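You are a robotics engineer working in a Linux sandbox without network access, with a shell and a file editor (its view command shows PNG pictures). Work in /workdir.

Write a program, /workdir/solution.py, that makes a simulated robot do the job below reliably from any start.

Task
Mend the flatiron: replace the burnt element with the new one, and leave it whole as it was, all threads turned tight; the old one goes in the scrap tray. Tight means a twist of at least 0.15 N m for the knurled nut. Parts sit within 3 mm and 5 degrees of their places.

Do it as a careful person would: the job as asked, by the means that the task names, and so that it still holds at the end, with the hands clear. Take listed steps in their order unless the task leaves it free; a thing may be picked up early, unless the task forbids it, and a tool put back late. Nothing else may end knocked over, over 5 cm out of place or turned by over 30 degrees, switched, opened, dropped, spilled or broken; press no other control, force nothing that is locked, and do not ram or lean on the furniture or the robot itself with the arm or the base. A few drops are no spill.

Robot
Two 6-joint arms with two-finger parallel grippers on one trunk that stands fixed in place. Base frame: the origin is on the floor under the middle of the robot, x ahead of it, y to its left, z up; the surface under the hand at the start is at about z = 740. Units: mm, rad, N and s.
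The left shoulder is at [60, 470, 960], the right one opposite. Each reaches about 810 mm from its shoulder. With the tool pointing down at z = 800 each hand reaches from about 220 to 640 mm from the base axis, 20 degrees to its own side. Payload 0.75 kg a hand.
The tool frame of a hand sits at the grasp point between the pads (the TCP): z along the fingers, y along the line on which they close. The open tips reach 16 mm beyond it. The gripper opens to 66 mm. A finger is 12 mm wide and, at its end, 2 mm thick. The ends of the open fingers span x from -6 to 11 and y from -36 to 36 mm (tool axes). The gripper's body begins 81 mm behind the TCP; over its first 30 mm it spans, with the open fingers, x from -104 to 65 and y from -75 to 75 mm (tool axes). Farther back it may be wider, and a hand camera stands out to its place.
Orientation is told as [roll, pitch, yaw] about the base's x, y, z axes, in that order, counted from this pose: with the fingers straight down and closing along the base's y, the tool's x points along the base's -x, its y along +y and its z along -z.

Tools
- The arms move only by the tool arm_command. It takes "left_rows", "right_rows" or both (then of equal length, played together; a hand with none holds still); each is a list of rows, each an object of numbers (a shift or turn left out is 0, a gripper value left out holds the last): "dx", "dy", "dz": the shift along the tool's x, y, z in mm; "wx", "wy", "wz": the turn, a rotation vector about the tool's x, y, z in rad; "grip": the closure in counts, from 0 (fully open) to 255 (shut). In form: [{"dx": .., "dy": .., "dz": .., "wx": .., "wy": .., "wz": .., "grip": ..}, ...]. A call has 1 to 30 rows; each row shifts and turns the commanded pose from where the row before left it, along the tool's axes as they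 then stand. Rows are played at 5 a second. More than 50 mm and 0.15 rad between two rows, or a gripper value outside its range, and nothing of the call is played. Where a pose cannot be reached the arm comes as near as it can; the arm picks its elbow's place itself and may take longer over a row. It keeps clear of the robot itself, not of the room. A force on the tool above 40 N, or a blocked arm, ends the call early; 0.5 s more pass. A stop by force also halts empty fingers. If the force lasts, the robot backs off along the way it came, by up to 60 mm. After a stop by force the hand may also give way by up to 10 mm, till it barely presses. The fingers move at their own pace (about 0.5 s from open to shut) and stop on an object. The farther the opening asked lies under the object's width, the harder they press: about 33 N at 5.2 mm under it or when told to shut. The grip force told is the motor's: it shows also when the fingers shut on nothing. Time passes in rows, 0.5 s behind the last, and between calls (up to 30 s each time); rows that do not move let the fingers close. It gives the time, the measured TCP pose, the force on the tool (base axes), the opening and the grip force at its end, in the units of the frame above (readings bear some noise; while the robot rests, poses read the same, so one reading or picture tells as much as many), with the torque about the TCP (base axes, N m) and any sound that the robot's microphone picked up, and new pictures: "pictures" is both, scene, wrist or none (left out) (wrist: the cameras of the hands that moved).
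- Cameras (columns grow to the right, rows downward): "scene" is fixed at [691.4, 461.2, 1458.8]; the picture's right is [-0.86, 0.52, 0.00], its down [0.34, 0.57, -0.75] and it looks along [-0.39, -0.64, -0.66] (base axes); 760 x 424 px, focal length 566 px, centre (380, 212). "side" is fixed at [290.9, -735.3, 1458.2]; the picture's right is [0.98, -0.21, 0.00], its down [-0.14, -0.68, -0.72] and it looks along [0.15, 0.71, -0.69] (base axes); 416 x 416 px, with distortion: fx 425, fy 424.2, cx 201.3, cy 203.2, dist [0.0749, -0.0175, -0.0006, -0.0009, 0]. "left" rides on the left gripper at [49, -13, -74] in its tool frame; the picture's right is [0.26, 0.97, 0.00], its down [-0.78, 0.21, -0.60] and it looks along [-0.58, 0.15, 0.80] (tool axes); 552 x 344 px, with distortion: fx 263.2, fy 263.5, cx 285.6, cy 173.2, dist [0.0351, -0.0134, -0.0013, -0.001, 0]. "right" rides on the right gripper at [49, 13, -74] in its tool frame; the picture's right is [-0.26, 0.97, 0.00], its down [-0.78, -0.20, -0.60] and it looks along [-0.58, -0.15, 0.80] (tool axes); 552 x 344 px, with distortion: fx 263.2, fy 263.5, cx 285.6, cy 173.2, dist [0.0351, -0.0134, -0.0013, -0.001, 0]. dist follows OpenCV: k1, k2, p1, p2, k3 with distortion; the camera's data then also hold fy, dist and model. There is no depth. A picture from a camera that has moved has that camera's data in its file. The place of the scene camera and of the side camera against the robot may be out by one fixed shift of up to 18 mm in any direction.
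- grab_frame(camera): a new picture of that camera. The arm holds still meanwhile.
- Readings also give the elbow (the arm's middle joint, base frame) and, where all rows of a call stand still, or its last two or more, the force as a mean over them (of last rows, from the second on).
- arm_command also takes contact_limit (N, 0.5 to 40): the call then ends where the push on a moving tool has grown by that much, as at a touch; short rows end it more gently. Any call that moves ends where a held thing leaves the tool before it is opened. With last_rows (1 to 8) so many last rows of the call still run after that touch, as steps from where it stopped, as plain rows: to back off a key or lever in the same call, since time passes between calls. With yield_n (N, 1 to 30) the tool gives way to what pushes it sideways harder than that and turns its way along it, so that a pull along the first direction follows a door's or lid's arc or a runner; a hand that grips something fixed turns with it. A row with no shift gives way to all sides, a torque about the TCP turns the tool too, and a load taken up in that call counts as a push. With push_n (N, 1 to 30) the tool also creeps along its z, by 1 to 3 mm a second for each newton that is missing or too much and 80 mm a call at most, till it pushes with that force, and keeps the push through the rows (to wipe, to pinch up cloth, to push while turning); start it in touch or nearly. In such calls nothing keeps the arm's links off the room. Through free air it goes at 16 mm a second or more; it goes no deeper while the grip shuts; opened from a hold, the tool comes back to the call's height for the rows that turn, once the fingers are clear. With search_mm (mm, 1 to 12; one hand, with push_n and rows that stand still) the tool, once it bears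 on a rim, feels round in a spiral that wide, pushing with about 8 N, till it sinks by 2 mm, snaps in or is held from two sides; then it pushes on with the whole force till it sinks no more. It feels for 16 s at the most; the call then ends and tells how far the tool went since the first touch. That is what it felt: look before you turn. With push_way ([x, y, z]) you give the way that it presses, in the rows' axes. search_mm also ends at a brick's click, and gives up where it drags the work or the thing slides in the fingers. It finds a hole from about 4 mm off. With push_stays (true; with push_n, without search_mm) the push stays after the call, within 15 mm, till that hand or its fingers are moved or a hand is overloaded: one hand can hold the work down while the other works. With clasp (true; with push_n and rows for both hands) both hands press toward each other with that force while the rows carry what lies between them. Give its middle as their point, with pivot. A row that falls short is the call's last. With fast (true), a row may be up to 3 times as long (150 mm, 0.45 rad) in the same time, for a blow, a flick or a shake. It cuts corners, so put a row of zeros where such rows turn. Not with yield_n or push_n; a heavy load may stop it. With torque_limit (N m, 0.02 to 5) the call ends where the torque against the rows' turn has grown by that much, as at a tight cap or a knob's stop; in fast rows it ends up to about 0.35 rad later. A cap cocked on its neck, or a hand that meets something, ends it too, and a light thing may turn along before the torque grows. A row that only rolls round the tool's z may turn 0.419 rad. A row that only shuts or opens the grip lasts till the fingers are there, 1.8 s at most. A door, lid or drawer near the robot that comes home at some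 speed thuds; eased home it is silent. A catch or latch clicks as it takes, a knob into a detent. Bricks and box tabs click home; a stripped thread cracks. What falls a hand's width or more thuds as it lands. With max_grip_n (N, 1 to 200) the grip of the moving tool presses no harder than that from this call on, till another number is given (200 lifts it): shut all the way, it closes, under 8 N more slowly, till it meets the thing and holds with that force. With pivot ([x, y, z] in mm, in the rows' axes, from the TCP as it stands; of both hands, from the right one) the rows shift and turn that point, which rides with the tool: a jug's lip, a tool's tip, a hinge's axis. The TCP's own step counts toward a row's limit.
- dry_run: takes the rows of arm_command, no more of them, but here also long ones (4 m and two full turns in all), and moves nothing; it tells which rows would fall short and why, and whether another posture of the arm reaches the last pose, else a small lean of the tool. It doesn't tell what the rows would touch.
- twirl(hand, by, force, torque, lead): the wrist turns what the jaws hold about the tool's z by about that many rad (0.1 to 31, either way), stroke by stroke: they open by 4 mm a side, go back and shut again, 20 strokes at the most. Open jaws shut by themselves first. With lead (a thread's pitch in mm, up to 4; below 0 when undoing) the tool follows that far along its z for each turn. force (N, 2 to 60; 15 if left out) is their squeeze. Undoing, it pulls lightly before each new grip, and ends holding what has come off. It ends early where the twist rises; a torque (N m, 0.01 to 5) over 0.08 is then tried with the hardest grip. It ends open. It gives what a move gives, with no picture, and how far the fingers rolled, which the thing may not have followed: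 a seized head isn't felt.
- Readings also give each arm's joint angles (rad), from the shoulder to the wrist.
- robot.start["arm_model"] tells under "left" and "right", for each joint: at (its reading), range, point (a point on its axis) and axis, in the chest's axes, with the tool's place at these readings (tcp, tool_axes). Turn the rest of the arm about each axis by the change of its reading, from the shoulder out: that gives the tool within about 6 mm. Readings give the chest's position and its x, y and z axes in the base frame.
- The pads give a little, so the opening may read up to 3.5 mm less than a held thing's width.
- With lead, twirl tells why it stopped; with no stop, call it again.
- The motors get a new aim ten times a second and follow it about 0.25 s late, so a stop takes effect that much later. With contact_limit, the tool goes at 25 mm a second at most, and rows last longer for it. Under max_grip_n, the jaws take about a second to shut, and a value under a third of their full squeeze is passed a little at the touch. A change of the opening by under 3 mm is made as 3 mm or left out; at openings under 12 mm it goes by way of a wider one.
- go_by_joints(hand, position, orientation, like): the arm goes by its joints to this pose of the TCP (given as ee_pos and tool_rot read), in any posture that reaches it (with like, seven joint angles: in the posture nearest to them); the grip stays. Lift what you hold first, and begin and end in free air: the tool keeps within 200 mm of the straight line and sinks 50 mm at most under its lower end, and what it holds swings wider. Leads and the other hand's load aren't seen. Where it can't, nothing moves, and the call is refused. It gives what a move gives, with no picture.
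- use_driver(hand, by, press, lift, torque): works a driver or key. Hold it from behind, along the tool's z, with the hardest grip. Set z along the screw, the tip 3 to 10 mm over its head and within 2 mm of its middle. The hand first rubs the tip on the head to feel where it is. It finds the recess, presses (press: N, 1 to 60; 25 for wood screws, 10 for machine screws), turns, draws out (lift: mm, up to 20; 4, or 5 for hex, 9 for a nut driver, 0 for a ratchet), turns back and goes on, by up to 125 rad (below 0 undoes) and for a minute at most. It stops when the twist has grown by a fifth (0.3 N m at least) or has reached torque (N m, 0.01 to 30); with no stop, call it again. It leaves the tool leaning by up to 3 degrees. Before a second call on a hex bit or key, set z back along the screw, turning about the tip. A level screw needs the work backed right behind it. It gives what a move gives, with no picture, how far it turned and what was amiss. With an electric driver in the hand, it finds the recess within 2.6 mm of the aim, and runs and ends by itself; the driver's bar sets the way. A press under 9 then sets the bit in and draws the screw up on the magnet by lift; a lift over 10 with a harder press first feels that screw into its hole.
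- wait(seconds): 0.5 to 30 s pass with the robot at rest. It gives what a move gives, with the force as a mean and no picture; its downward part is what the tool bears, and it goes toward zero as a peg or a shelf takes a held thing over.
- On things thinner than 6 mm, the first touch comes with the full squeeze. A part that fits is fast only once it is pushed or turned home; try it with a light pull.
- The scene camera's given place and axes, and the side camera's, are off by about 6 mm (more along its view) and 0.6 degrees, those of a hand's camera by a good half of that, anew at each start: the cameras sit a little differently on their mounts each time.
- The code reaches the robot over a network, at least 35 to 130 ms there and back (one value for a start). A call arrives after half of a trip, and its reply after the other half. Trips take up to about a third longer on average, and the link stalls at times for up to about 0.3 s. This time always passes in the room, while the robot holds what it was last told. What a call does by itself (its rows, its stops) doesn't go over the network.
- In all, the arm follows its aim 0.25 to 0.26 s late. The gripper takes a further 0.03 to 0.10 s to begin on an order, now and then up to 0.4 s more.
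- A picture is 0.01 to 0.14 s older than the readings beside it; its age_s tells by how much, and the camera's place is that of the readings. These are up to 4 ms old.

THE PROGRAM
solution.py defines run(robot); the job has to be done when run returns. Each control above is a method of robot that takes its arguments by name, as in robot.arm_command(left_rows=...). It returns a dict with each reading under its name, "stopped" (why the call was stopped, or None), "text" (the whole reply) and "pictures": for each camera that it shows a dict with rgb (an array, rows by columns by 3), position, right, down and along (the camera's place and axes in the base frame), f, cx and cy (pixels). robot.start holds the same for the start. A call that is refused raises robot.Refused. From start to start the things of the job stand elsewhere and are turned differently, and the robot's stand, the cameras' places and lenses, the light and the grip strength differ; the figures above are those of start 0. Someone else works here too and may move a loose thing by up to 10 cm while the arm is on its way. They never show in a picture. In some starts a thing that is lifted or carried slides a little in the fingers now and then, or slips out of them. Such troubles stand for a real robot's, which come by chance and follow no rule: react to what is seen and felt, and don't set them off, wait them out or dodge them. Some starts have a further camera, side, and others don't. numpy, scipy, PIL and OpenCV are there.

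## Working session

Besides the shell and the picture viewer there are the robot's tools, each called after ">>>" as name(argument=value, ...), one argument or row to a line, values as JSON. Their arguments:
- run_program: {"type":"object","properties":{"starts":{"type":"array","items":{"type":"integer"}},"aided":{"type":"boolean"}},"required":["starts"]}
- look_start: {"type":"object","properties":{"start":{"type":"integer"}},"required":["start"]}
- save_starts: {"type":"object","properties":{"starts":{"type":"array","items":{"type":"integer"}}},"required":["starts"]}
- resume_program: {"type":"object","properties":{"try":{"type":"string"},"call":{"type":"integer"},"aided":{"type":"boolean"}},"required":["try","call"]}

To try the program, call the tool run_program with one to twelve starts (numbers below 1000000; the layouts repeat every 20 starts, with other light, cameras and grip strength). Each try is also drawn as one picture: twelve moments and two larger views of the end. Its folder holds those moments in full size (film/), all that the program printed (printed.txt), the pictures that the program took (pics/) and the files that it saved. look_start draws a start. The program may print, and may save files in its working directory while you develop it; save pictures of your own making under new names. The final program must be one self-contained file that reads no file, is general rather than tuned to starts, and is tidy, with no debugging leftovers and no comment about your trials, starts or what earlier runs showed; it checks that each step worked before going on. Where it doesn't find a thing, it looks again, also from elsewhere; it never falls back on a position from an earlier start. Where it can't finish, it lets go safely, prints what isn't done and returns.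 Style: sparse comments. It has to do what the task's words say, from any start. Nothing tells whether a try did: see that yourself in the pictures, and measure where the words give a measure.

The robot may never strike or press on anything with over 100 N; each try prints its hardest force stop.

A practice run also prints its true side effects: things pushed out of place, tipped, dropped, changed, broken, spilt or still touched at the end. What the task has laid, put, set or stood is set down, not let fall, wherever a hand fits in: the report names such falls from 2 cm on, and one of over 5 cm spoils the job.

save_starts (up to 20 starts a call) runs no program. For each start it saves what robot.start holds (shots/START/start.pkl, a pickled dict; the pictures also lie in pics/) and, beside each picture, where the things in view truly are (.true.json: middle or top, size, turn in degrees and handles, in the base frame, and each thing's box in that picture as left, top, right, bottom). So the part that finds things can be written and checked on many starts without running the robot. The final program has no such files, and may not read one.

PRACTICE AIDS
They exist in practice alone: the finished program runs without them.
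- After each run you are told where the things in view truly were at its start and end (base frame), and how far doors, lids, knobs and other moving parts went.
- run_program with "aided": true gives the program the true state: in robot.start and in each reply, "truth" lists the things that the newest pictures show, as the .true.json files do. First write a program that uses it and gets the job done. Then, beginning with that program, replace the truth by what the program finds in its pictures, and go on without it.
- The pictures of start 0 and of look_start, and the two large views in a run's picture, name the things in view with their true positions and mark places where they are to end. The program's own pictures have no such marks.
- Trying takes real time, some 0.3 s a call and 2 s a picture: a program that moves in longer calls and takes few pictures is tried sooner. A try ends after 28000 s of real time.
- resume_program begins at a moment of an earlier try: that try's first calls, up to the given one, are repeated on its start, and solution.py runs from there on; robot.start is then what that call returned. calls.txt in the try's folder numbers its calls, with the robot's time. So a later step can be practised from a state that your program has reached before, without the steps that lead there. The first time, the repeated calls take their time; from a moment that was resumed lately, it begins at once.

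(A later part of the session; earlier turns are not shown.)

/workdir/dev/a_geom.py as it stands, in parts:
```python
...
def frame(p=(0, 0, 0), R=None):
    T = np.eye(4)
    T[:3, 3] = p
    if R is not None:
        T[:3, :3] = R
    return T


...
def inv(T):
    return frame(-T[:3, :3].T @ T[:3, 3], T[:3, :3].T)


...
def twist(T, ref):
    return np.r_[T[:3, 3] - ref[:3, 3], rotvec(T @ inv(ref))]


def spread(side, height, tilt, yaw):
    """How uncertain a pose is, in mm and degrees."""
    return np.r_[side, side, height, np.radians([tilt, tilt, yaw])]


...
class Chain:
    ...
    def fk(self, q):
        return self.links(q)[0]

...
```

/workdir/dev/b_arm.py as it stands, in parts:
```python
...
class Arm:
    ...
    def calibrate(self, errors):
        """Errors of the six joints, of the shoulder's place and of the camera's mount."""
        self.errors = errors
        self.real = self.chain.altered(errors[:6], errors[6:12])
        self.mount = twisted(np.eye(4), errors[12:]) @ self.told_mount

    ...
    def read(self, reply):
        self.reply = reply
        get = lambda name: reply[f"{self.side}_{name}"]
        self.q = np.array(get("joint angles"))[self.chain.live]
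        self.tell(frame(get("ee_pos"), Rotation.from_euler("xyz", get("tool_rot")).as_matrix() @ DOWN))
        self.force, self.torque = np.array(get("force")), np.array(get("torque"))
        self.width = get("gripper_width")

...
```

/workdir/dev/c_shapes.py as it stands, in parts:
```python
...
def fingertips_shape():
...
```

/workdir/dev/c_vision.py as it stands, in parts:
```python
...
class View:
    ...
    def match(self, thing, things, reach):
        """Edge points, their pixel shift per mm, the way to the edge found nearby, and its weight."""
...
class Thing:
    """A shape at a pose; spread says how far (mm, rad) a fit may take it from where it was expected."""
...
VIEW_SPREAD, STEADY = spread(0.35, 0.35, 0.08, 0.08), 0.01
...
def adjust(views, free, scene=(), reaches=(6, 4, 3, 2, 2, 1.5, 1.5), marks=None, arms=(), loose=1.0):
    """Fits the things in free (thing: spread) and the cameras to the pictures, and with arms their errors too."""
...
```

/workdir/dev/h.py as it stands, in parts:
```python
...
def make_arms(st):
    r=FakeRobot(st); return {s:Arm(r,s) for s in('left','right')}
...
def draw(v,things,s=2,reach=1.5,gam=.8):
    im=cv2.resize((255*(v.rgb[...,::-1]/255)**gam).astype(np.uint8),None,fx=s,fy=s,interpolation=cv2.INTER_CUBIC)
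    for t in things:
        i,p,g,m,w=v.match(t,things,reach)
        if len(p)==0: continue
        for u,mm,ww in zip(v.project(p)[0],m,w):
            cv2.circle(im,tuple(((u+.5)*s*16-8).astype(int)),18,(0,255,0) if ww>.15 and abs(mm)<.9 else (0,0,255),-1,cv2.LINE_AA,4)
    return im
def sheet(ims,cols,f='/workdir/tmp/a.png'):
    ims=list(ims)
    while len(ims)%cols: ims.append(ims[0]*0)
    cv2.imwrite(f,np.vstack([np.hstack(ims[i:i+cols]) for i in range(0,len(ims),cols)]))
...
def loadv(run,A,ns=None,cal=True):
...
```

>>> run_program(
  starts=[226,240,242,243,245,247,249,252,254,255,256,259],
  aided=true,
)

```text
start 226: the program ran to its end; ended at 1202 s after 550 calls; force stops 0; side effects: none; picture: runs/027_start226/film.png
truly, at the start (base frame, mm): new element middle [360.0, 206.0, 773.0], turned -90.0 degrees; iron cover middle [360.0, -38.0, 804.0], turned -90.0 degrees; knurled nut middle [360.0, -102.0, 802.0], turned -90.0 degrees; knurled nut middle [360.0, 53.0, 802.0], turned -90.0 degrees; scrap top [420.0, -243.0, 756.0], turned -90.0 degrees; sole plate middle [360.0, -39.0, 779.0], turned -90.0 degrees; scrap tray middle [420.0, -243.0, 763.0], turned -90.0 degrees; iron repair board middle [420.0, 0.0, 751.0], turned -90.0 degrees; thread cop middle [390.0, 375.0, 775.0], turned -90.0 degrees; wedge pusher middle [472.0, 375.0, 791.0], turned -90.0 degrees; binding tape roll middle [308.0, 375.0, 750.0], turned -90.0 degrees; coil drift middle [532.0, 375.0, 803.0], turned -90.0 degrees; tool stand middle [502.0, 375.0, 754.0], turned -90.0 degrees
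truly, at the end (base frame, mm): iron cover middle [361.0, -38.0, 804.0], turned -91.0 degrees; knurled nut middle [360.0, -102.0, 802.0], turned 131.0 degrees; knurled nut middle [362.0, 53.0, 802.0], turned 135.0 degrees; burnt element middle [422.0, -243.0, 767.0], turned -179.0 degrees; scrap top [420.0, -243.0, 756.0], turned -90.0 degrees; thread cop middle [390.0, 375.0, 775.0], turned -90.0 degrees; wedge pusher middle [472.0, 375.0, 791.0], turned -90.0 degrees; binding tape roll middle [308.0, 375.0, 750.0], turned -90.0 degrees; coil drift middle [532.0, 375.0, 803.0], turned -90.0 degrees; duster middle [403.0, 563.0, 771.0], its own corners [[386.0, 565.0, 751.0], [421.0, 477.0, 764.0], [403.0, 604.0, 767.0], [433.0, 662.0, 768.0]], 18% lying open; tool stand middle [502.0, 375.0, 754.0], turned -90.0 degrees; caddy middle [430.0, 550.0, 790.0], turned -90.0 degrees; scrap tray middle [420.0, -243.0, 763.0], turned -90.0 degrees; caddy leaflet middle [734.0, 470.0, 873.0], turned -90.0 degrees
done

start 240: the program ran to its end; ended at 1563 s after 713 calls; force stops 0; side effects: none; picture: runs/027_start240/film.png
truly, at the start (base frame, mm): new element middle [360.0, 106.0, 773.0], turned -90.0 degrees; iron cover middle [360.0, -138.0, 804.0], turned -90.0 degrees; knurled nut middle [360.0, -202.0, 802.0], turned -90.0 degrees; knurled nut middle [360.0, -47.0, 802.0], turned -90.0 degrees; scrap top [420.0, -343.0, 756.0], turned -90.0 degrees; sole plate middle [360.0, -139.0, 779.0], turned -90.0 degrees; iron repair board middle [420.0, -100.0, 751.0], turned -90.0 degrees; thread cop middle [390.0, 275.0, 775.0], turned -90.0 degrees; wedge pusher middle [472.0, 275.0, 791.0], turned -90.0 degrees; binding tape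 roll middle [308.0, 275.0, 750.0], turned -90.0 degrees; coil drift middle [532.0, 275.0, 803.0], turned -90.0 degrees; scrap tray middle [420.0, -343.0, 763.0], turned -90.0 degrees; tool stand middle [502.0, 275.0, 754.0], turned -90.0 degrees
truly, at the end (base frame, mm): new element middle [360.0, -133.0, 773.0], turned -90.0 degrees; iron cover middle [359.0, -135.0, 804.0], turned -90.0 degrees; knurled nut middle [360.0, -200.0, 802.0], turned -91.0 degrees; knurled nut middle [360.0, -45.0, 802.0], turned -122.0 degrees; burnt element middle [420.0, -341.0, 767.0], turned 179.0 degrees; scrap top [420.0, -342.0, 756.0], turned -90.0 degrees; duster middle [403.0, 463.0, 771.0], its own corners [[386.0, 465.0, 751.0], [421.0, 377.0, 764.0], [403.0, 504.0, 767.0], [433.0, 562.0, 768.0]], 18% lying open; thread cop middle [390.0, 275.0, 775.0], turned -90.0 degrees; scrap tray middle [420.0, -342.0, 763.0], turned -90.0 degrees; wedge pusher middle [472.0, 275.0, 791.0], turned -90.0 degrees; caddy middle [430.0, 450.0, 790.0], turned -90.0 degrees; binding tape roll middle [308.0, 275.0, 750.0], turned -90.0 degrees; coil drift middle [532.0, 275.0, 803.0], turned -90.0 degrees; tool stand middle [502.0, 275.0, 754.0], turned -90.0 degrees; sole plate middle [360.0, -136.0, 779.0], turned -90.0 degrees; iron repair board middle [421.0, -99.0, 751.0], turned -90.0 degrees
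the cover has shifted in the hand; trying again
the cover has moved; trying again
the burnt element is not properly between the fingers; trying again
done

start 242: the program ran to its end; ended at 1196 s after 545 calls; force stops 0; side effects: none; picture: runs/027_start242/film.png
truly, at the start (base frame, mm): new element middle [360.0, 206.0, 773.0], turned -90.0 degrees; iron cover middle [360.0, -38.0, 804.0], turned -90.0 degrees; knurled nut middle [360.0, -102.0, 802.0], turned -90.0 degrees; knurled nut middle [360.0, 53.0, 802.0], turned -90.0 degrees; scrap top [420.0, -243.0, 756.0], turned -90.0 degrees; sole plate middle [360.0, -39.0, 779.0], turned -90.0 degrees; iron repair board middle [420.0, 0.0, 751.0], turned -90.0 degrees; scrap tray middle [420.0, -243.0, 763.0], turned -90.0 degrees; thread cop middle [390.0, 375.0, 775.0], turned -90.0 degrees; wedge pusher middle [472.0, 375.0, 791.0], turned -90.0 degrees; binding tape roll middle [308.0, 375.0, 750.0], turned -90.0 degrees; tool stand middle [502.0, 375.0, 754.0], turned -90.0 degrees; flatiron leaflet middle [698.0, -87.0, 873.0], turned -88.0 degrees
truly, at the end (base frame, mm): new element middle [360.0, -34.0, 773.0], turned -90.0 degrees; iron cover middle [361.0, -37.0, 804.0], turned -91.0 degrees; knurled nut middle [360.0, -101.0, 802.0], turned -139.0 degrees; knurled nut middle [362.0, 54.0, 802.0], turned -19.0 degrees; burnt element middle [421.0, -243.0, 767.0], turned -179.0 degrees; scrap top [420.0, -243.0, 756.0], turned -90.0 degrees; thread cop middle [390.0, 375.0, 775.0], turned -90.0 degrees; wedge pusher middle [472.0, 375.0, 791.0], turned -90.0 degrees; binding tape roll middle [308.0, 375.0, 750.0], turned -90.0 degrees; tool stand middle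 [502.0, 375.0, 754.0], turned -90.0 degrees; scrap tray middle [420.0, -243.0, 763.0], turned -90.0 degrees
done

start 243: the program ran to its end; ended at 537 s after 207 calls; force stops 0; side effects: none; picture: runs/027_start243/film.png
truly, at the start (base frame, mm): new element middle [360.0, 206.0, 773.0], turned -90.0 degrees; iron cover middle [360.0, -38.0, 804.0], turned -90.0 degrees; knurled nut middle [360.0, -102.0, 802.0], turned -90.0 degrees; knurled nut middle [360.0, 53.0, 802.0], turned -90.0 degrees; scrap top [420.0, -243.0, 756.0], turned -90.0 degrees; sole plate middle [360.0, -38.0, 779.0], turned -90.0 degrees; iron repair board middle [420.0, 0.0, 751.0], turned -90.0 degrees; scrap tray middle [420.0, -243.0, 763.0], turned -90.0 degrees; thread cop middle [390.0, 375.0, 775.0], turned -90.0 degrees; wedge pusher middle [472.0, 375.0, 791.0], turned -90.0 degrees; binding tape roll middle [308.0, 375.0, 750.0], turned -90.0 degrees; coil drift middle [532.0, 375.0, 803.0], turned -90.0 degrees; flatiron leaflet middle [685.0, -21.0, 873.0], turned -92.0 degrees; tool stand middle [502.0, 375.0, 754.0], turned -90.0 degrees
truly, at the end (base frame, mm): new element middle [360.0, 206.0, 773.0], turned -90.0 degrees; pressure plate middle [362.0, -35.0, 774.0], turned -90.0 degrees; iron cover middle [492.0, 124.0, 794.0], turned -90.0 degrees; knurled nut middle [287.0, -110.0, 760.0], turned -109.0 degrees; knurled nut middle [405.0, 116.0, 760.0], turned -43.0 degrees; burnt element middle [361.0, -34.0, 773.0], turned -90.0 degrees; scrap top [420.0, -243.0, 756.0], turned -90.0 degrees; sole plate middle [361.0, -38.0, 779.0], turned -90.0 degrees; iron repair board middle [420.0, 0.0, 751.0], turned -90.0 degrees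; scrap tray middle [420.0, -243.0, 763.0], turned -90.0 degrees; flatiron leaflet middle [685.0, -21.0, 873.0], turned -92.0 degrees; binding tape roll middle [308.0, 375.0, 750.0], turned -90.0 degrees; thread cop middle [390.0, 375.0, 775.0], turned -90.0 degrees
the right arm was stopped: stopped in row 3 (right hand): the held thing left the tool; the commanded pose is now the measured one; trying again
failed at 4 take off the pressure plate Trouble('neither arm can handle the pressure plate where it lies')

start 245: the program ran to its end; ended at 568 s after 211 calls; force stops 0; side effects: none; picture: runs/027_start245/film.png
truly, at the start (base frame, mm): new element middle [460.0, 206.0, 773.0], turned -90.0 degrees; iron cover middle [460.0, -38.0, 804.0], turned -90.0 degrees; knurled nut middle [460.0, -102.0, 802.0], turned -90.0 degrees; knurled nut middle [460.0, 53.0, 802.0], turned -90.0 degrees; scrap top [520.0, -243.0, 756.0], turned -90.0 degrees; scrap tray middle [520.0, -243.0, 763.0], turned -90.0 degrees; sole plate middle [460.0, -39.0, 779.0], turned -90.0 degrees; iron repair board middle [520.0, 0.0, 751.0], turned -90.0 degrees; binding tape roll middle [408.0, 375.0, 750.0], turned -90.0 degrees; thread cop middle [490.0, 375.0, 775.0], turned -90.0 degrees; wedge pusher middle [572.0, 375.0, 791.0], turned -90.0 degrees
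truly, at the end (base frame, mm): new element middle [460.0, 206.0, 773.0], turned -90.0 degrees; pressure plate middle [593.0, -43.0, 762.0], turned -92.0 degrees; iron cover middle [592.0, 184.0, 794.0], turned -89.0 degrees; knurled nut middle [389.0, -107.0, 760.0], turned -126.0 degrees; knurled nut middle [504.0, 115.0, 760.0], turned -172.0 degrees; burnt element middle [459.0, -35.0, 773.0], turned -90.0 degrees; scrap top [520.0, -243.0, 756.0], turned -90.0 degrees; iron repair board middle [520.0, 0.0, 751.0], turned -90.0 degrees; sole plate middle [459.0, -39.0, 779.0], turned -90.0 degrees; scrap tray middle [520.0, -243.0, 763.0], turned -90.0 degrees; binding tape roll middle [408.0, 375.0, 750.0], turned -90.0 degrees; thread cop middle [490.0, 375.0, 775.0], turned -90.0 degrees; flatiron leaflet middle [822.0, 20.0, 873.0], turned -89.0 degrees; wedge pusher middle [572.0, 375.0, 791.0], turned -90.0 degrees; duster middle [503.0, 563.0, 771.0], its own corners [[486.0, 565.0, 751.0], [521.0, 477.0, 764.0], [503.0, 604.0, 767.0], [533.0, 662.0, 768.0]], 18% lying open; coil drift middle [632.0, 375.0, 803.0], turned -90.0 degrees
the pressure plate has shifted in the hand; trying again
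failed at 4 take off the pressure plate Trouble('neither arm can handle the pressure plate where it lies')

start 247: the program ran to its end; ended at 506 s after 166 calls; force stops 0; side effects: none; picture: runs/027_start247/film.png
truly, at the start (base frame, mm): new element middle [360.0, 256.0, 773.0], turned -90.0 degrees; iron cover middle [360.0, 12.0, 804.0], turned -90.0 degrees; knurled nut middle [360.0, -52.0, 802.0], turned -90.0 degrees; knurled nut middle [360.0, 103.0, 802.0], turned -90.0 degrees; scrap top [420.0, -193.0, 756.0], turned -90.0 degrees; scrap tray middle [420.0, -193.0, 763.0], turned -90.0 degrees; sole plate middle [360.0, 11.0, 779.0], turned -90.0 degrees; iron repair board middle [420.0, 50.0, 751.0], turned -90.0 degrees; wedge pusher middle [472.0, 425.0, 791.0], turned -90.0 degrees; thread cop middle [390.0, 425.0, 775.0], turned -90.0 degrees; coil drift middle [532.0, 425.0, 803.0], turned -90.0 degrees; binding tape roll middle [308.0, 425.0, 750.0], turned -90.0 degrees; tool stand middle [502.0, 425.0, 754.0], turned -90.0 degrees; flatiron leaflet middle [713.0, 60.0, 873.0], turned -90.0 degrees
truly, at the end (base frame, mm): new element middle [360.0, 256.0, 773.0], turned -90.0 degrees; pressure plate middle [360.0, 15.0, 774.0], turned -90.0 degrees; iron cover middle [493.0, 171.0, 794.0], turned -90.0 degrees; knurled nut middle [443.0, -109.0, 760.0], turned 81.0 degrees; knurled nut middle [406.0, 166.0, 760.0], turned -48.0 degrees; burnt element middle [360.0, 15.0, 773.0], turned -90.0 degrees; scrap top [420.0, -193.0, 756.0], turned -90.0 degrees; sole plate middle [361.0, 11.0, 779.0], turned -90.0 degrees; iron repair board middle [420.0, 50.0, 751.0], turned -90.0 degrees; scrap tray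 middle [420.0, -193.0, 763.0], turned -90.0 degrees; flatiron leaflet middle [713.0, 60.0, 873.0], turned -90.0 degrees; thread cop middle [390.0, 425.0, 775.0], turned -90.0 degrees; binding tape roll middle [308.0, 425.0, 750.0], turned -90.0 degrees; wedge pusher middle [472.0, 425.0, 791.0], turned -90.0 degrees; coil drift middle [532.0, 425.0, 803.0], turned -90.0 degrees; tool stand middle [502.0, 425.0, 754.0], turned -90.0 degrees
failed at 4 take off the pressure plate Trouble('neither arm can handle the pressure plate where it lies')

start 249: the program ran to its end; ended at 1428 s after 633 calls; force stops 0; side effects: none; picture: runs/027_start249/film.png
truly, at the start (base frame, mm): new element middle [410.0, 206.0, 773.0], turned -90.0 degrees; iron cover middle [410.0, -38.0, 804.0], turned -90.0 degrees; knurled nut middle [410.0, -102.0, 802.0], turned -90.0 degrees; knurled nut middle [410.0, 53.0, 802.0], turned -90.0 degrees; scrap top [470.0, -243.0, 756.0], turned -90.0 degrees; sole plate middle [410.0, -39.0, 779.0], turned -90.0 degrees; scrap tray middle [470.0, -243.0, 763.0], turned -90.0 degrees; iron repair board middle [470.0, 0.0, 751.0], turned -90.0 degrees; binding tape roll middle [358.0, 375.0, 750.0], turned -90.0 degrees; thread cop middle [440.0, 375.0, 775.0], turned -90.0 degrees
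truly, at the end (base frame, mm): new element middle [410.0, -38.0, 773.0], turned -91.0 degrees; iron cover middle [411.0, -41.0, 804.0], turned -91.0 degrees; knurled nut middle [410.0, -105.0, 802.0], turned -163.0 degrees; knurled nut middle [412.0, 50.0, 802.0], turned 155.0 degrees; burnt element middle [471.0, -244.0, 767.0], turned -179.0 degrees; scrap top [471.0, -243.0, 756.0], turned -90.0 degrees; thread cop middle [440.0, 375.0, 775.0], turned -90.0 degrees; binding tape roll middle [358.0, 375.0, 750.0], turned -90.0 degrees; wedge pusher middle [522.0, 375.0, 791.0], turned -90.0 degrees; coil drift middle [582.0, 375.0, 803.0], turned -90.0 degrees; scrap tray middle [471.0, -243.0, 763.0], turned -90.0 degrees; tool stand middle [552.0, 375.0, 754.0], turned -90.0 degrees; caddy middle [480.0, 550.0, 790.0], turned -90.0 degrees
the rear nut is not properly between the fingers; trying again
the rear nut is not properly between the fingers; trying again
done

start 252: the program ran to its end; ended at 69 s after 48 calls; force stops 0; side effects: none; picture: runs/027_start252/film.png
truly, at the start (base frame, mm): new element middle [460.0, 106.0, 773.0], turned -90.0 degrees; iron cover middle [460.0, -138.0, 804.0], turned -90.0 degrees; knurled nut middle [460.0, -202.0, 802.0], turned -90.0 degrees; knurled nut middle [460.0, -47.0, 802.0], turned -90.0 degrees; scrap top [520.0, -343.0, 756.0], turned -90.0 degrees; sole plate middle [460.0, -139.0, 779.0], turned -90.0 degrees; iron repair board middle [520.0, -100.0, 751.0], turned -90.0 degrees; binding tape roll middle [408.0, 275.0, 750.0], turned -90.0 degrees; thread cop middle [490.0, 275.0, 775.0], turned -90.0 degrees; scrap tray middle [520.0, -343.0, 763.0], turned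 -90.0 degrees
truly, at the end (base frame, mm): new element middle [460.0, 106.0, 773.0], turned -90.0 degrees; iron cover middle [460.0, -138.0, 804.0], turned -90.0 degrees; knurled nut middle [460.0, -202.0, 802.0], turned -90.0 degrees; knurled nut middle [460.0, -47.0, 802.0], turned -90.0 degrees; scrap top [520.0, -343.0, 756.0], turned -90.0 degrees; binding tape roll middle [408.0, 275.0, 750.0], turned -90.0 degrees; thread cop middle [490.0, 275.0, 775.0], turned -90.0 degrees; duster middle [503.0, 463.0, 771.0], its own corners [[486.0, 465.0, 751.0], [521.0, 377.0, 764.0], [503.0, 504.0, 767.0], [533.0, 562.0, 768.0]], 18% lying open; scrap tray middle [520.0, -343.0, 763.0], turned -90.0 degrees; wedge pusher middle [572.0, 275.0, 791.0], turned -90.0 degrees; caddy middle [530.0, 450.0, 790.0], turned -90.0 degrees; coil drift middle [632.0, 275.0, 803.0], turned -90.0 degrees; tool stand middle [602.0, 275.0, 754.0], turned -90.0 degrees; sole plate middle [460.0, -139.0, 779.0], turned -90.0 degrees; iron repair board middle [520.0, -100.0, 751.0], turned -90.0 degrees
the left camera does not show its fingers; looking again from elsewhere
the left camera does not show its fingers; looking again from elsewhere
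the left camera does not show its fingers; looking again from elsewhere
failed at 0 find the things Trouble('the iron and its board were not found')

start 254: the program ran to its end; ended at 139 s after 96 calls; force stops 0; side effects: none; picture: runs/027_start254/film.png
truly, at the start (base frame, mm): new element middle [460.0, 106.0, 773.0], turned -90.0 degrees; iron cover middle [460.0, -138.0, 804.0], turned -90.0 degrees; knurled nut middle [460.0, -202.0, 802.0], turned -90.0 degrees; knurled nut middle [460.0, -47.0, 802.0], turned -90.0 degrees; scrap top [520.0, -343.0, 756.0], turned -90.0 degrees; sole plate middle [460.0, -139.0, 779.0], turned -90.0 degrees; scrap tray middle [520.0, -343.0, 763.0], turned -90.0 degrees; iron repair board middle [520.0, -100.0, 751.0], turned -90.0 degrees; binding tape roll middle [408.0, 275.0, 750.0], turned -90.0 degrees; thread cop middle [490.0, 275.0, 775.0], turned -90.0 degrees; wedge pusher middle [572.0, 275.0, 791.0], turned -90.0 degrees; coil drift middle [632.0, 275.0, 803.0], turned -90.0 degrees; tool stand middle [602.0, 275.0, 754.0], turned -90.0 degrees
truly, at the end (base frame, mm): new element middle [460.0, 106.0, 773.0], turned -90.0 degrees; iron cover middle [460.0, -138.0, 804.0], turned -90.0 degrees; knurled nut middle [460.0, -202.0, 802.0], turned -90.0 degrees; knurled nut middle [460.0, -47.0, 802.0], turned -90.0 degrees; scrap top [520.0, -343.0, 756.0], turned -90.0 degrees; binding tape roll middle [408.0, 275.0, 750.0], turned -90.0 degrees; thread cop middle [490.0, 275.0, 775.0], turned -90.0 degrees; duster middle [503.0, 463.0, 771.0], its own corners [[486.0, 465.0, 751.0], [521.0, 377.0, 764.0], [503.0, 504.0, 767.0], [533.0, 562.0, 768.0]], 18% lying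 open; sole plate middle [460.0, -139.0, 779.0], turned -90.0 degrees; scrap tray middle [520.0, -343.0, 763.0], turned -90.0 degrees; wedge pusher middle [572.0, 275.0, 791.0], turned -90.0 degrees; iron repair board middle [520.0, -100.0, 751.0], turned -90.0 degrees; caddy middle [530.0, 450.0, 790.0], turned -90.0 degrees; coil drift middle [632.0, 275.0, 803.0], turned -90.0 degrees; tool stand middle [602.0, 275.0, 754.0], turned -90.0 degrees
the right camera does not show its fingers; looking again from elsewhere
the right camera does not show its fingers; looking again from elsewhere
the right camera does not show its fingers; looking again from elsewhere
failed at 0 find the things Trouble('the iron and its board were not found')

start 255: the program ran to its end; ended at 1291 s after 639 calls; force stops 0; side effects: none; picture: runs/027_start255/film.png
truly, at the start (base frame, mm): new element middle [410.0, 156.0, 773.0], turned -90.0 degrees; iron cover middle [410.0, -88.0, 804.0], turned -90.0 degrees; knurled nut middle [410.0, -152.0, 802.0], turned -90.0 degrees; knurled nut middle [410.0, 3.0, 802.0], turned -90.0 degrees; scrap top [470.0, -293.0, 756.0], turned -90.0 degrees; sole plate middle [410.0, -89.0, 779.0], turned -90.0 degrees; iron repair board middle [470.0, -50.0, 751.0], turned -90.0 degrees; thread cop middle [440.0, 325.0, 775.0], turned -90.0 degrees; binding tape roll middle [358.0, 325.0, 750.0], turned -90.0 degrees; scrap tray middle [470.0, -293.0, 763.0], turned -90.0 degrees; wedge pusher middle [522.0, 325.0, 791.0], turned -90.0 degrees; coil drift middle [582.0, 325.0, 803.0], turned -90.0 degrees; tool stand middle [552.0, 325.0, 754.0], turned -90.0 degrees
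truly, at the end (base frame, mm): new element middle [411.0, -83.0, 773.0], turned -90.0 degrees; iron cover middle [410.0, -86.0, 804.0], turned -90.0 degrees; knurled nut middle [410.0, -150.0, 802.0], turned -51.0 degrees; knurled nut middle [411.0, 5.0, 802.0], turned 120.0 degrees; burnt element middle [473.0, -292.0, 767.0], turned -180.0 degrees; scrap top [470.0, -292.0, 756.0], turned -90.0 degrees; binding tape roll middle [358.0, 325.0, 750.0], turned -90.0 degrees; thread cop middle [440.0, 325.0, 775.0], turned -90.0 degrees; duster middle [453.0, 513.0, 771.0], its own corners [[436.0, 515.0, 751.0], [471.0, 427.0, 764.0], [453.0, 554.0, 767.0], [483.0, 612.0, 768.0]], 18% lying open; wedge pusher middle [522.0, 325.0, 791.0], turned -90.0 degrees; scrap tray middle [470.0, -292.0, 763.0], turned -90.0 degrees; caddy middle [480.0, 500.0, 790.0], turned -90.0 degrees; coil drift middle [582.0, 325.0, 803.0], turned -90.0 degrees; tool stand middle [552.0, 325.0, 754.0], turned -90.0 degrees; sole plate middle [411.0, -87.0, 779.0], turned -90.0 degrees
the right arm cannot reach [408.   1. 874.]; trying again
done

start 256: the program ran to its end; ended at 1135 s after 525 calls; force stops 0; side effects: none; picture: runs/027_start256/film.png
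truly, at the start (base frame, mm): new element middle [410.0, 156.0, 773.0], turned -90.0 degrees; iron cover middle [410.0, -88.0, 804.0], turned -90.0 degrees; knurled nut middle [410.0, -152.0, 802.0], turned -90.0 degrees; knurled nut middle [410.0, 3.0, 802.0], turned -90.0 degrees; scrap top [470.0, -293.0, 756.0], turned -90.0 degrees; sole plate middle [410.0, -89.0, 779.0], turned -90.0 degrees; scrap tray middle [470.0, -293.0, 763.0], turned -90.0 degrees; iron repair board middle [470.0, -50.0, 751.0], turned -90.0 degrees; thread cop middle [440.0, 325.0, 775.0], turned -90.0 degrees; binding tape roll middle [358.0, 325.0, 750.0], turned -90.0 degrees; wedge pusher middle [522.0, 325.0, 791.0], turned -90.0 degrees; coil drift middle [582.0, 325.0, 803.0], turned -90.0 degrees; tool stand middle [552.0, 325.0, 754.0], turned -90.0 degrees
truly, at the end (base frame, mm): new element middle [411.0, -84.0, 773.0], turned -90.0 degrees; iron cover middle [411.0, -87.0, 804.0], turned -90.0 degrees; knurled nut middle [411.0, -151.0, 802.0], turned -115.0 degrees; knurled nut middle [539.0, -54.0, 760.0], turned 113.0 degrees; burnt element middle [470.0, -291.0, 767.0], turned -179.0 degrees; scrap top [470.0, -292.0, 756.0], turned -90.0 degrees; iron repair board middle [470.0, -49.0, 751.0], turned -90.0 degrees; sole plate middle [411.0, -87.0, 779.0], turned -90.0 degrees; scrap tray middle [470.0, -292.0, 763.0], turned -90.0 degrees; thread cop middle [440.0, 325.0, 775.0], turned -90.0 degrees; binding tape roll middle [358.0, 325.0, 750.0], turned -90.0 degrees; flatiron leaflet middle [786.0, -57.0, 873.0], turned -86.0 degrees; duster middle [453.0, 513.0, 771.0], its own corners [[436.0, 515.0, 751.0], [471.0, 427.0, 764.0], [453.0, 554.0, 767.0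], [483.0, 612.0, 768.0]], 18% lying open; wedge pusher middle [522.0, 325.0, 791.0], turned -90.0 degrees; caddy middle [480.0, 500.0, 790.0], turned -90.0 degrees; coil drift middle [582.0, 325.0, 803.0], turned -90.0 degrees
the right arm cannot reach [409.   4. 860.]; trying again
failed at 11 tighten the rear nut Trouble('neither arm can handle the rear nut where it lies')

start 259: the program ran to its end; ended at 1324 s after 610 calls; force stops 0; side effects: none; picture: runs/027_start259/film.png
truly, at the start (base frame, mm): new element middle [410.0, 206.0, 773.0], turned -90.0 degrees; iron cover middle [410.0, -38.0, 804.0], turned -90.0 degrees; knurled nut middle [410.0, -102.0, 802.0], turned -90.0 degrees; knurled nut middle [410.0, 53.0, 802.0], turned -90.0 degrees; scrap top [470.0, -243.0, 756.0], turned -90.0 degrees; sole plate middle [410.0, -38.0, 779.0], turned -90.0 degrees; scrap tray middle [470.0, -243.0, 763.0], turned -90.0 degrees; iron repair board middle [470.0, 0.0, 751.0], turned -90.0 degrees; binding tape roll middle [358.0, 375.0, 750.0], turned -90.0 degrees; thread cop middle [440.0, 375.0, 775.0], turned -90.0 degrees
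truly, at the end (base frame, mm): new element middle [409.0, -34.0, 773.0], turned -91.0 degrees; iron cover middle [410.0, -37.0, 804.0], turned -92.0 degrees; knurled nut middle [409.0, -101.0, 802.0], turned 47.0 degrees; knurled nut middle [412.0, 54.0, 802.0], turned 77.0 degrees; burnt element middle [470.0, -243.0, 767.0], turned -180.0 degrees; scrap top [470.0, -243.0, 756.0], turned -90.0 degrees; binding tape roll middle [358.0, 375.0, 750.0], turned -90.0 degrees; thread cop middle [440.0, 375.0, 775.0], turned -90.0 degrees; wedge pusher middle [522.0, 375.0, 791.0], turned -90.0 degrees; duster middle [453.0, 563.0, 771.0], its own corners [[436.0, 565.0, 751.0], [471.0, 477.0, 764.0], [453.0, 604.0, 767.0], [483.0, 663.0, 768.0]], 18% lying open; coil drift middle [582.0, 375.0, 803.0], turned -90.0 degrees; scrap tray middle [470.0, -243.0, 763.0], turned -90.0 degrees; tool stand middle [552.0, 375.0, 754.0], turned -90.0 degrees; caddy middle [480.0, 550.0, 790.0], turned -90.0 degrees
done
```

```bash
cd /workdir
cat > tmp/f1.py <<'E'
exec(open('/workdir/dev/h.py').read())
import glob
ims=[]
for st,k in ((252,0),(254,7)):
    A=make_arms(st); V=loadv(f'027_start{st}',A)[k:k+7]; arm=V[0].arm; arm.calibrate(np.zeros(18))
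    mean=copy.copy(V[0]); mean.tones,mean.hands=np.mean([v.tones for v in V],0),[]; mean.rgb=np.mean([v.rgb for v in V],0).astype(np.uint8)
    tool=arm.real.fk(mean.q); tips=Thing('f',fingertips_shape(),tool)
    ims.append(draw(mean,[tips],s=1.5))
    adjust([mean],{tips:spread(5,5,.35,.35)},reaches=(30,25,20,15,12,10,8,6,5,4,3,2,2),loose=STEADY); print(st,tips.score,twist(inv(tips.pose)@tool,np.eye(4)),[v.hs[arm.side][1] for v in V])
    ims.append(draw(mean,[tips],s=1.5))
sheet(ims,2)
E
python3 tmp/f1.py
```

```text
252 0.6666666666666666 [ 2.83  2.76 -1.37 -0.   -0.    0.  ] [65.9, 65.9, 65.9, 65.9, 65.9, 65.9, 65.9]
254 0.4 [-1.76  1.87 -2.2   0.    0.   -0.  ] [66.0, 66.0, 66.0, 66.0, 66.0, 66.0, 66.0]
```

View /workdir/tmp/a.png

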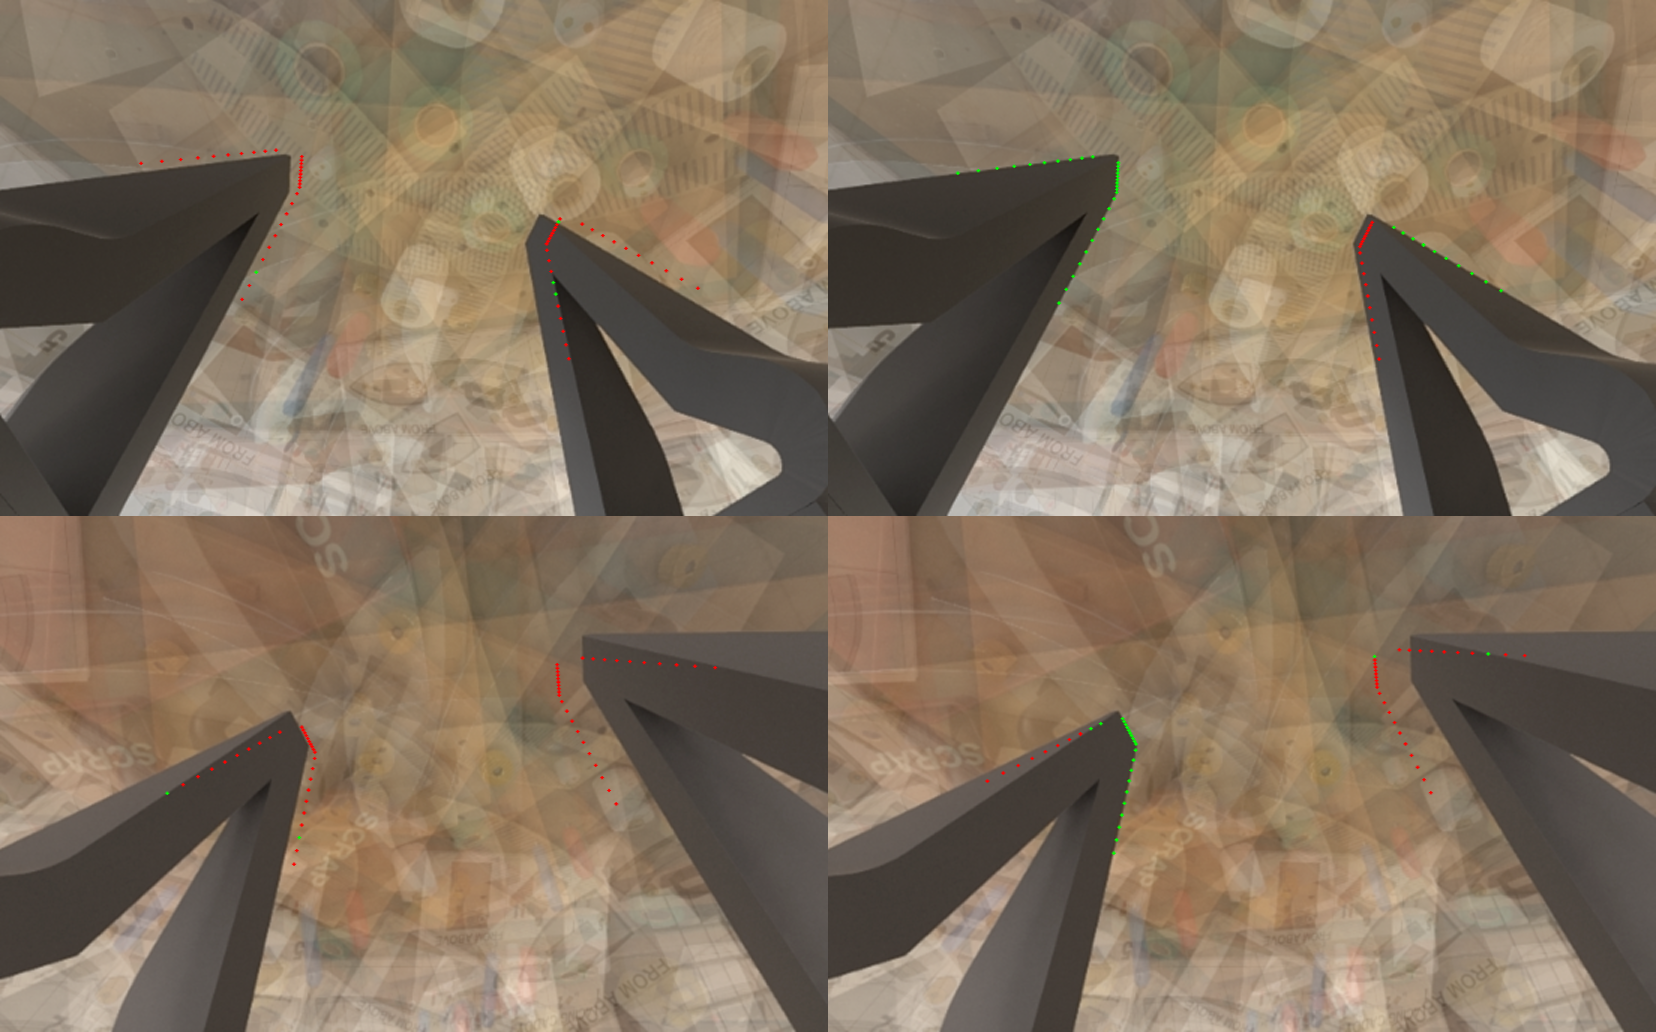

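```bash
cd /workdir && cat > tmp/f2.py <<'E'
exec(open('/workdir/dev/h.py').read())
import glob
D={}
for run in sorted(glob.glob('runs/02[567]_*')):
    st=int(run.split('start')[1]); A=make_arms(st); V=loadv(run[5:],A,range(0,40))
    for side in A:
        vs=[v for v in V if v.arm.side==side][:7]
        if len(vs)<7: continue
        arm=A[side]; arm.calibrate(np.zeros(18)); mean=copy.copy(vs[0]); mean.tones,mean.hands=np.mean([v.tones for v in vs],0),[]
        tool=arm.real.fk(mean.q); out=[]
        t0=time.time()
        for rs in (.35,1.5):
          res=[]
          for d in [(0,0,0)]+list(itertools.product((-3.5,3.5),repeat=3)):
            tips=Thing('f',fingertips_shape(),tool@frame(d)); mean.nudge=np.zeros(6)
            adjust([mean],{tips:spread(5,5,rs,rs)},reaches=(30,25,20,15,12,10,8,6,5,4,3,2,2),loose=STEADY)
            m=mean.match(tips,[tips],3)[3]
            res.append((round(tips.score,2),-np.sqrt(np.mean(m**2)).round(2),(twist(inv(tips.pose)@tool,np.eye(4))*([1]*3+[57.3]*3)).round(1).tolist()))
          out+=[res[0][0],sum(r[0]>.9 for r in res),max(res)]
        print(st,side[0],*[str(o).replace('np.float64','') for o in out])
E
python3 tmp/f2.py
```

```text
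200 l 1.0 9 ((1.0), (-0.18), [-0.2, -0.7, 3.6, -0.1, 0.2, 0.5]) 1.0 9 ((1.0), (-0.13), [-0.1, -0.6, 3.5, 0.3, 0.4, 0.7])
200 r 1.0 7 ((1.0), (-0.14), [-4.6, 0.9, 1.6, 0.1, -0.1, -0.2]) 1.0 7 ((1.0), (-0.13), [-4.6, 0.9, 1.6, 0.1, -0.3, -0.2])
203 l 1.0 8 ((1.0), (-0.12), [0.9, 1.4, -4.8, -0.1, 0.1, 0.2]) 1.0 8 ((1.0), (-0.12), [0.9, 1.4, -4.8, -0.1, 0.1, 0.2])
203 r 1.0 9 ((1.0), (-0.13), [-2.4, -0.3, 4.3, 0.1, 0.2, -0.2]) 1.0 9 ((1.0), (-0.12), [-2.3, -0.3, 4.3, 0.1, 0.3, -0.2])
205 l 1.0 5 ((1.0), (-0.09), [-1.5, 5.3, 1.7, -0.1, 0.1, 0.3]) 1.0 5 ((1.0), (-0.09), [-1.5, 5.3, 1.7, -0.1, 0.1, 0.3])
205 r 1.0 9 ((1.0), (-0.13), [-2.6, -0.2, 5.1, -0.0, -0.2, 0.1]) 1.0 9 ((1.0), (-0.12), [-2.6, -0.2, 5.1, -0.0, -0.3, 0.1])
207 l 1.0 9 ((1.0), (-0.16), [-4.1, 2.7, 1.9, 0.1, 0.2, 0.0]) 1.0 8 ((1.0), (-0.15), [-4.0, 2.7, 1.9, 0.2, 0.3, 0.1])
207 r 1.0 7 ((1.0), (-0.16), [-2.4, 3.2, -1.5, 0.0, -0.0, -0.3]) 1.0 7 ((1.0), (-0.15), [-2.4, 3.2, -1.6, -0.1, -0.1, -0.4])
212 l 1.0 9 ((1.0), (-0.13), [-2.1, 0.5, 1.2, 0.1, -0.0, -0.1]) 1.0 9 ((1.0), (-0.12), [-2.1, 0.6, 1.2, 0.1, -0.1, -0.0])
212 r 1.0 9 ((1.0), (-0.24), [0.4, 0.2, 0.5, 0.2, -0.1, -0.1]) 1.0 9 ((1.0), (-0.19), [0.4, 0.2, 0.6, 0.4, -0.3, -0.1])
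215 l 1.0 7 ((1.0), (-0.2), [-4.8, 0.1, 2.3, 0.2, 0.2, 0.2]) 1.0 8 ((1.0), (-0.16), [-4.7, 0.1, 2.2, 0.4, 0.4, 0.3])
215 r 1.0 5 ((1.0), (-0.13), [0.1, -6.0, 5.0, 0.2, -0.0, -0.1]) 1.0 5 ((1.0), (-0.13), [0.0, -6.0, 5.0, 0.2, -0.0, -0.1])
200 l 1.0 9 ((1.0), (-0.18), [-0.2, -0.7, 3.5, -0.0, 0.2, 0.5]) 1.0 9 ((1.0), (-0.12), [-0.1, -0.6, 3.5, 0.3, 0.4, 0.7])
200 r 1.0 7 ((1.0), (-0.15), [-4.6, 0.9, 1.6, 0.1, -0.1, -0.2]) 1.0 7 ((1.0), (-0.13), [-4.6, 0.9, 1.6, 0.1, -0.3, -0.2])
205 l 1.0 5 ((1.0), (-0.09), [-1.5, 5.3, 1.8, -0.1, 0.1, 0.3]) 1.0 5 ((1.0), (-0.09), [-1.5, 5.3, 1.8, -0.1, 0.1, 0.3])
205 r 1.0 9 ((1.0), (-0.13), [-2.6, -0.2, 5.1, -0.1, -0.2, 0.1]) 1.0 9 ((1.0), (-0.13), [-2.6, -0.2, 5.1, -0.1, -0.3, 0.1])
207 l 1.0 8 ((1.0), (-0.16), [-4.1, 2.7, 1.9, 0.1, 0.2, 0.0]) 1.0 7 ((1.0), (-0.15), [-4.0, 2.7, 1.9, 0.2, 0.3, 0.1])
207 r 1.0 6 ((1.0), (-0.17), [-2.4, 3.2, -1.5, 0.0, -0.0, -0.3]) 1.0 6 ((1.0), (-0.15), [-2.4, 3.2, -1.6, -0.1, -0.1, -0.4])
209 l 1.0 5 ((1.0), (-0.12), [-4.7, 3.8, 0.8, -0.2, 0.0, 0.3]) 1.0 5 ((1.0), (-0.12), [-4.7, 3.8, 0.8, -0.1, 0.0, 0.3])
209 r 1.0 8 ((1.0), (-0.11), [2.1, 1.1, -6.0, 0.1, -0.1, -0.3]) 1.0 8 ((1.0), (-0.1), [2.1, 1.1, -6.0, 0.1, -0.1, -0.3])
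212 l 1.0 9 ((1.0), (-0.12), [-2.1, 0.5, 1.2, 0.1, -0.0, -0.1]) 1.0 9 ((1.0), (-0.11), [-2.1, 0.5, 1.2, 0.1, -0.1, -0.0])
212 r 1.0 9 ((1.0), (-0.22), [0.4, 0.1, 0.6, 0.2, -0.2, -0.2]) 1.0 9 ((1.0), (-0.17), [0.3, 0.2, 0.6, 0.4, -0.5, -0.1])
215 l 1.0 6 ((1.0), (-0.17), [-4.7, 0.1, 2.2, 0.2, 0.2, 0.2]) 1.0 7 ((1.0), (-0.14), [-4.7, 0.1, 2.2, 0.4, 0.3, 0.3])
215 r 1.0 5 ((1.0), (-0.13), [0.1, -6.0, 5.0, 0.2, -0.0, -0.1]) 1.0 5 ((1.0), (-0.14), [0.1, -6.0, 5.0, 0.3, -0.0, -0.1])
221 l 1.0 5 ((1.0), (-0.17), [-8.5, 1.7, 5.5, -0.1, 0.2, -0.0]) 1.0 5 ((1.0), (-0.16), [-8.5, 1.7, 5.5, -0.2, 0.2, -0.1])
221 r 1.0 7 ((1.0), (-0.19), [2.6, 2.5, 2.8, -0.2, -0.0, 0.1]) 1.0 7 ((1.0), (-0.16), [2.7, 2.4, 2.7, -0.6, -0.0, -0.1])
224 l 1.0 5 ((1.0), (-0.13), [-2.7, 5.5, 0.7, -0.0, 0.2, -0.3]) 1.0 5 ((1.0), (-0.1), [-2.7, 5.5, 0.7, -0.2, 0.4, -0.4])
224 r 1.0 9 ((1.0), (-0.1), [-2.3, -1.3, 4.8, -0.0, 0.2, 0.0]) 1.0 9 ((1.0), (-0.1), [-2.3, -1.2, 4.8, -0.0, 0.3, 0.0])
226 l 1.0 8 ((1.0), (-0.15), [0.5, 1.2, -2.7, -0.0, 0.1, 0.2]) 1.0 8 ((1.0), (-0.14), [0.5, 1.3, -2.7, 0.1, 0.2, 0.3])
226 r 1.0 9 ((1.0), (-0.14), [0.7, 2.4, 2.4, -0.2, -0.1, 0.1]) 1.0 9 ((1.0), (-0.14), [0.7, 2.4, 2.4, -0.3, -0.1, -0.0])
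234 l 1.0 5 ((1.0), (-0.14), [1.5, 0.8, -9.4, 0.1, -0.1, -0.0]) 1.0 5 ((1.0), (-0.13), [1.5, 0.9, -9.4, 0.3, -0.2, 0.1])
234 r 1.0 9 ((1.0), (-0.14), [2.1, 0.0, 1.4, -0.2, -0.0, 0.3]) 1.0 9 ((1.0), (-0.14), [2.1, -0.0, 1.4, -0.3, -0.0, 0.3])
226 l 1.0 8 ((1.0), (-0.16), [0.5, 1.2, -2.7, -0.0, 0.1, 0.2]) 1.0 8 ((1.0), (-0.14), [0.5, 1.3, -2.7, 0.1, 0.2, 0.3])
226 r 1.0 9 ((1.0), (-0.15), [0.7, 2.4, 2.4, -0.2, -0.0, 0.1]) 1.0 9 ((1.0), (-0.15), [0.7, 2.4, 2.4, -0.3, -0.1, -0.0])
240 l 1.0 9 ((1.0), (-0.11), [-0.6, 1.3, -0.3, -0.1, 0.1, 0.3]) 1.0 9 ((1.0), (-0.1), [-0.6, 1.4, -0.3, 0.1, 0.2, 0.4])
240 r 1.0 6 ((1.0), (-0.21), [4.5, 1.8, -0.8, -0.0, 0.1, -0.1]) 1.0 6 ((1.0), (-0.2), [4.5, 1.7, -0.8, -0.3, 0.1, -0.3])
242 l 1.0 8 ((1.0), (-0.11), [-3.2, -1.5, -2.5, 0.1, -0.0, 0.0]) 1.0 8 ((1.0), (-0.1), [-3.1, -1.5, -2.5, 0.2, -0.0, 0.1])
242 r 0.98 6 ((0.98), (-0.19), [-4.1, -2.4, 3.0, -0.1, -0.2, 0.0]) 1.0 6 ((1.0), (-0.15), [-4.1, -2.5, 3.0, -0.2, -0.4, -0.0])
243 l 1.0 7 ((1.0), (-0.13), [-2.9, 3.2, -2.5, 0.0, 0.1, 0.2]) 1.0 6 ((1.0), (-0.13), [-2.9, 3.2, -2.5, 0.1, 0.1, 0.2])
243 r 1.0 7 ((1.0), (-0.17), [0.6, 3.9, 1.8, 0.2, -0.1, -0.5]) 1.0 7 ((1.0), (-0.16), [0.6, 3.9, 1.7, 0.1, -0.3, -0.5])
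245 l 1.0 9 ((1.0), (-0.14), [-3.8, 0.5, 2.9, -0.2, 0.1, 0.2]) 1.0 9 ((1.0), (-0.15), [-3.8, 0.5, 2.9, -0.2, 0.1, 0.2])
245 r 1.0 8 ((1.0), (-0.15), [-2.4, -0.9, 3.1, 0.1, 0.1, -0.3]) 1.0 8 ((1.0), (-0.15), [-2.4, -0.9, 3.1, 0.1, 0.1, -0.3])
247 l 1.0 8 ((1.0), (-0.13), [2.0, -1.9, -2.6, -0.2, 0.2, 0.5]) 1.0 7 ((1.0), (-0.11), [2.0, -1.9, -2.7, -0.0, 0.4, 0.6])
247 r 1.0 7 ((1.0), (-0.11), [1.9, 0.1, -4.6, 0.1, 0.2, -0.2]) 1.0 7 ((1.0), (-0.09), [1.9, 0.0, -4.6, 0.1, 0.3, -0.2])
249 l 1.0 8 ((1.0), (-0.13), [-3.3, 1.2, -1.4, 0.1, 0.2, 0.1]) 1.0 9 ((1.0), (-0.11), [-3.2, 1.3, -1.4, 0.3, 0.3, 0.2])
249 r 1.0 9 ((1.0), (-0.13), [-0.3, 1.3, -1.2, -0.0, -0.1, -0.2]) 1.0 9 ((1.0), (-0.12), [-0.2, 1.3, -1.2, -0.2, -0.2, -0.3])
252 l 0.67 4 ((1.0), (-0.13), [3.9, 3.4, -4.5, -0.3, -0.0, 0.5]) 1.0 5 ((1.0), (-0.12), [4.0, 3.4, -4.5, -0.4, -0.1, 0.5])
254 l 1.0 6 ((1.0), (-0.13), [-3.5, -2.9, -3.2, -0.0, -0.1, 0.0]) 1.0 6 ((1.0), (-0.12), [-3.5, -2.9, -3.2, -0.0, -0.1, 0.0])
254 r 0.4 2 ((1.0), (-0.22), [-7.3, -3.4, 8.1, 0.1, 0.2, -0.0]) 0.38 2 ((1.0), (-0.2), [-7.3, -3.4, 8.2, 0.2, 0.4, 0.0])
255 l 1.0 6 ((1.0), (-0.14), [-5.1, -1.4, 3.5, 0.0, -0.0, 0.1]) 1.0 6 ((1.0), (-0.14), [-5.1, -1.4, 3.5, 0.1, 0.0, 0.1])
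255 r 1.0 9 ((1.0), (-0.14), [0.4, -0.9, 4.8, -0.2, -0.1, 0.1]) 1.0 9 ((1.0), (-0.13), [0.4, -0.9, 4.7, -0.3, -0.1, 0.1])
256 l 1.0 8 ((1.0), (-0.14), [-2.3, -1.4, -1.1, 0.0, -0.1, 0.2]) 1.0 8 ((1.0), (-0.13), [-2.3, -1.3, -1.2, 0.1, -0.1, 0.3])
256 r 1.0 8 ((1.0), (-0.29), [4.7, 1.6, -5.0, 0.1, 0.1, -0.4]) 1.0 8 ((1.0), (-0.2), [4.8, 1.3, -5.1, -0.3, 0.4, -0.8])
259 l 1.0 9 ((1.0), (-0.25), [-1.0, 2.3, 3.3, 0.2, -0.2, -0.2]) 1.0 9 ((1.0), (-0.2), [-1.0, 2.4, 3.2, 0.6, -0.4, -0.0])
259 r 1.0 6 ((1.0), (-0.14), [5.6, 1.2, -3.2, 0.0, 0.2, -0.1]) 1.0 7 ((1.0), (-0.14), [5.6, 1.2, -3.2, -0.0, 0.3, -0.2])
```

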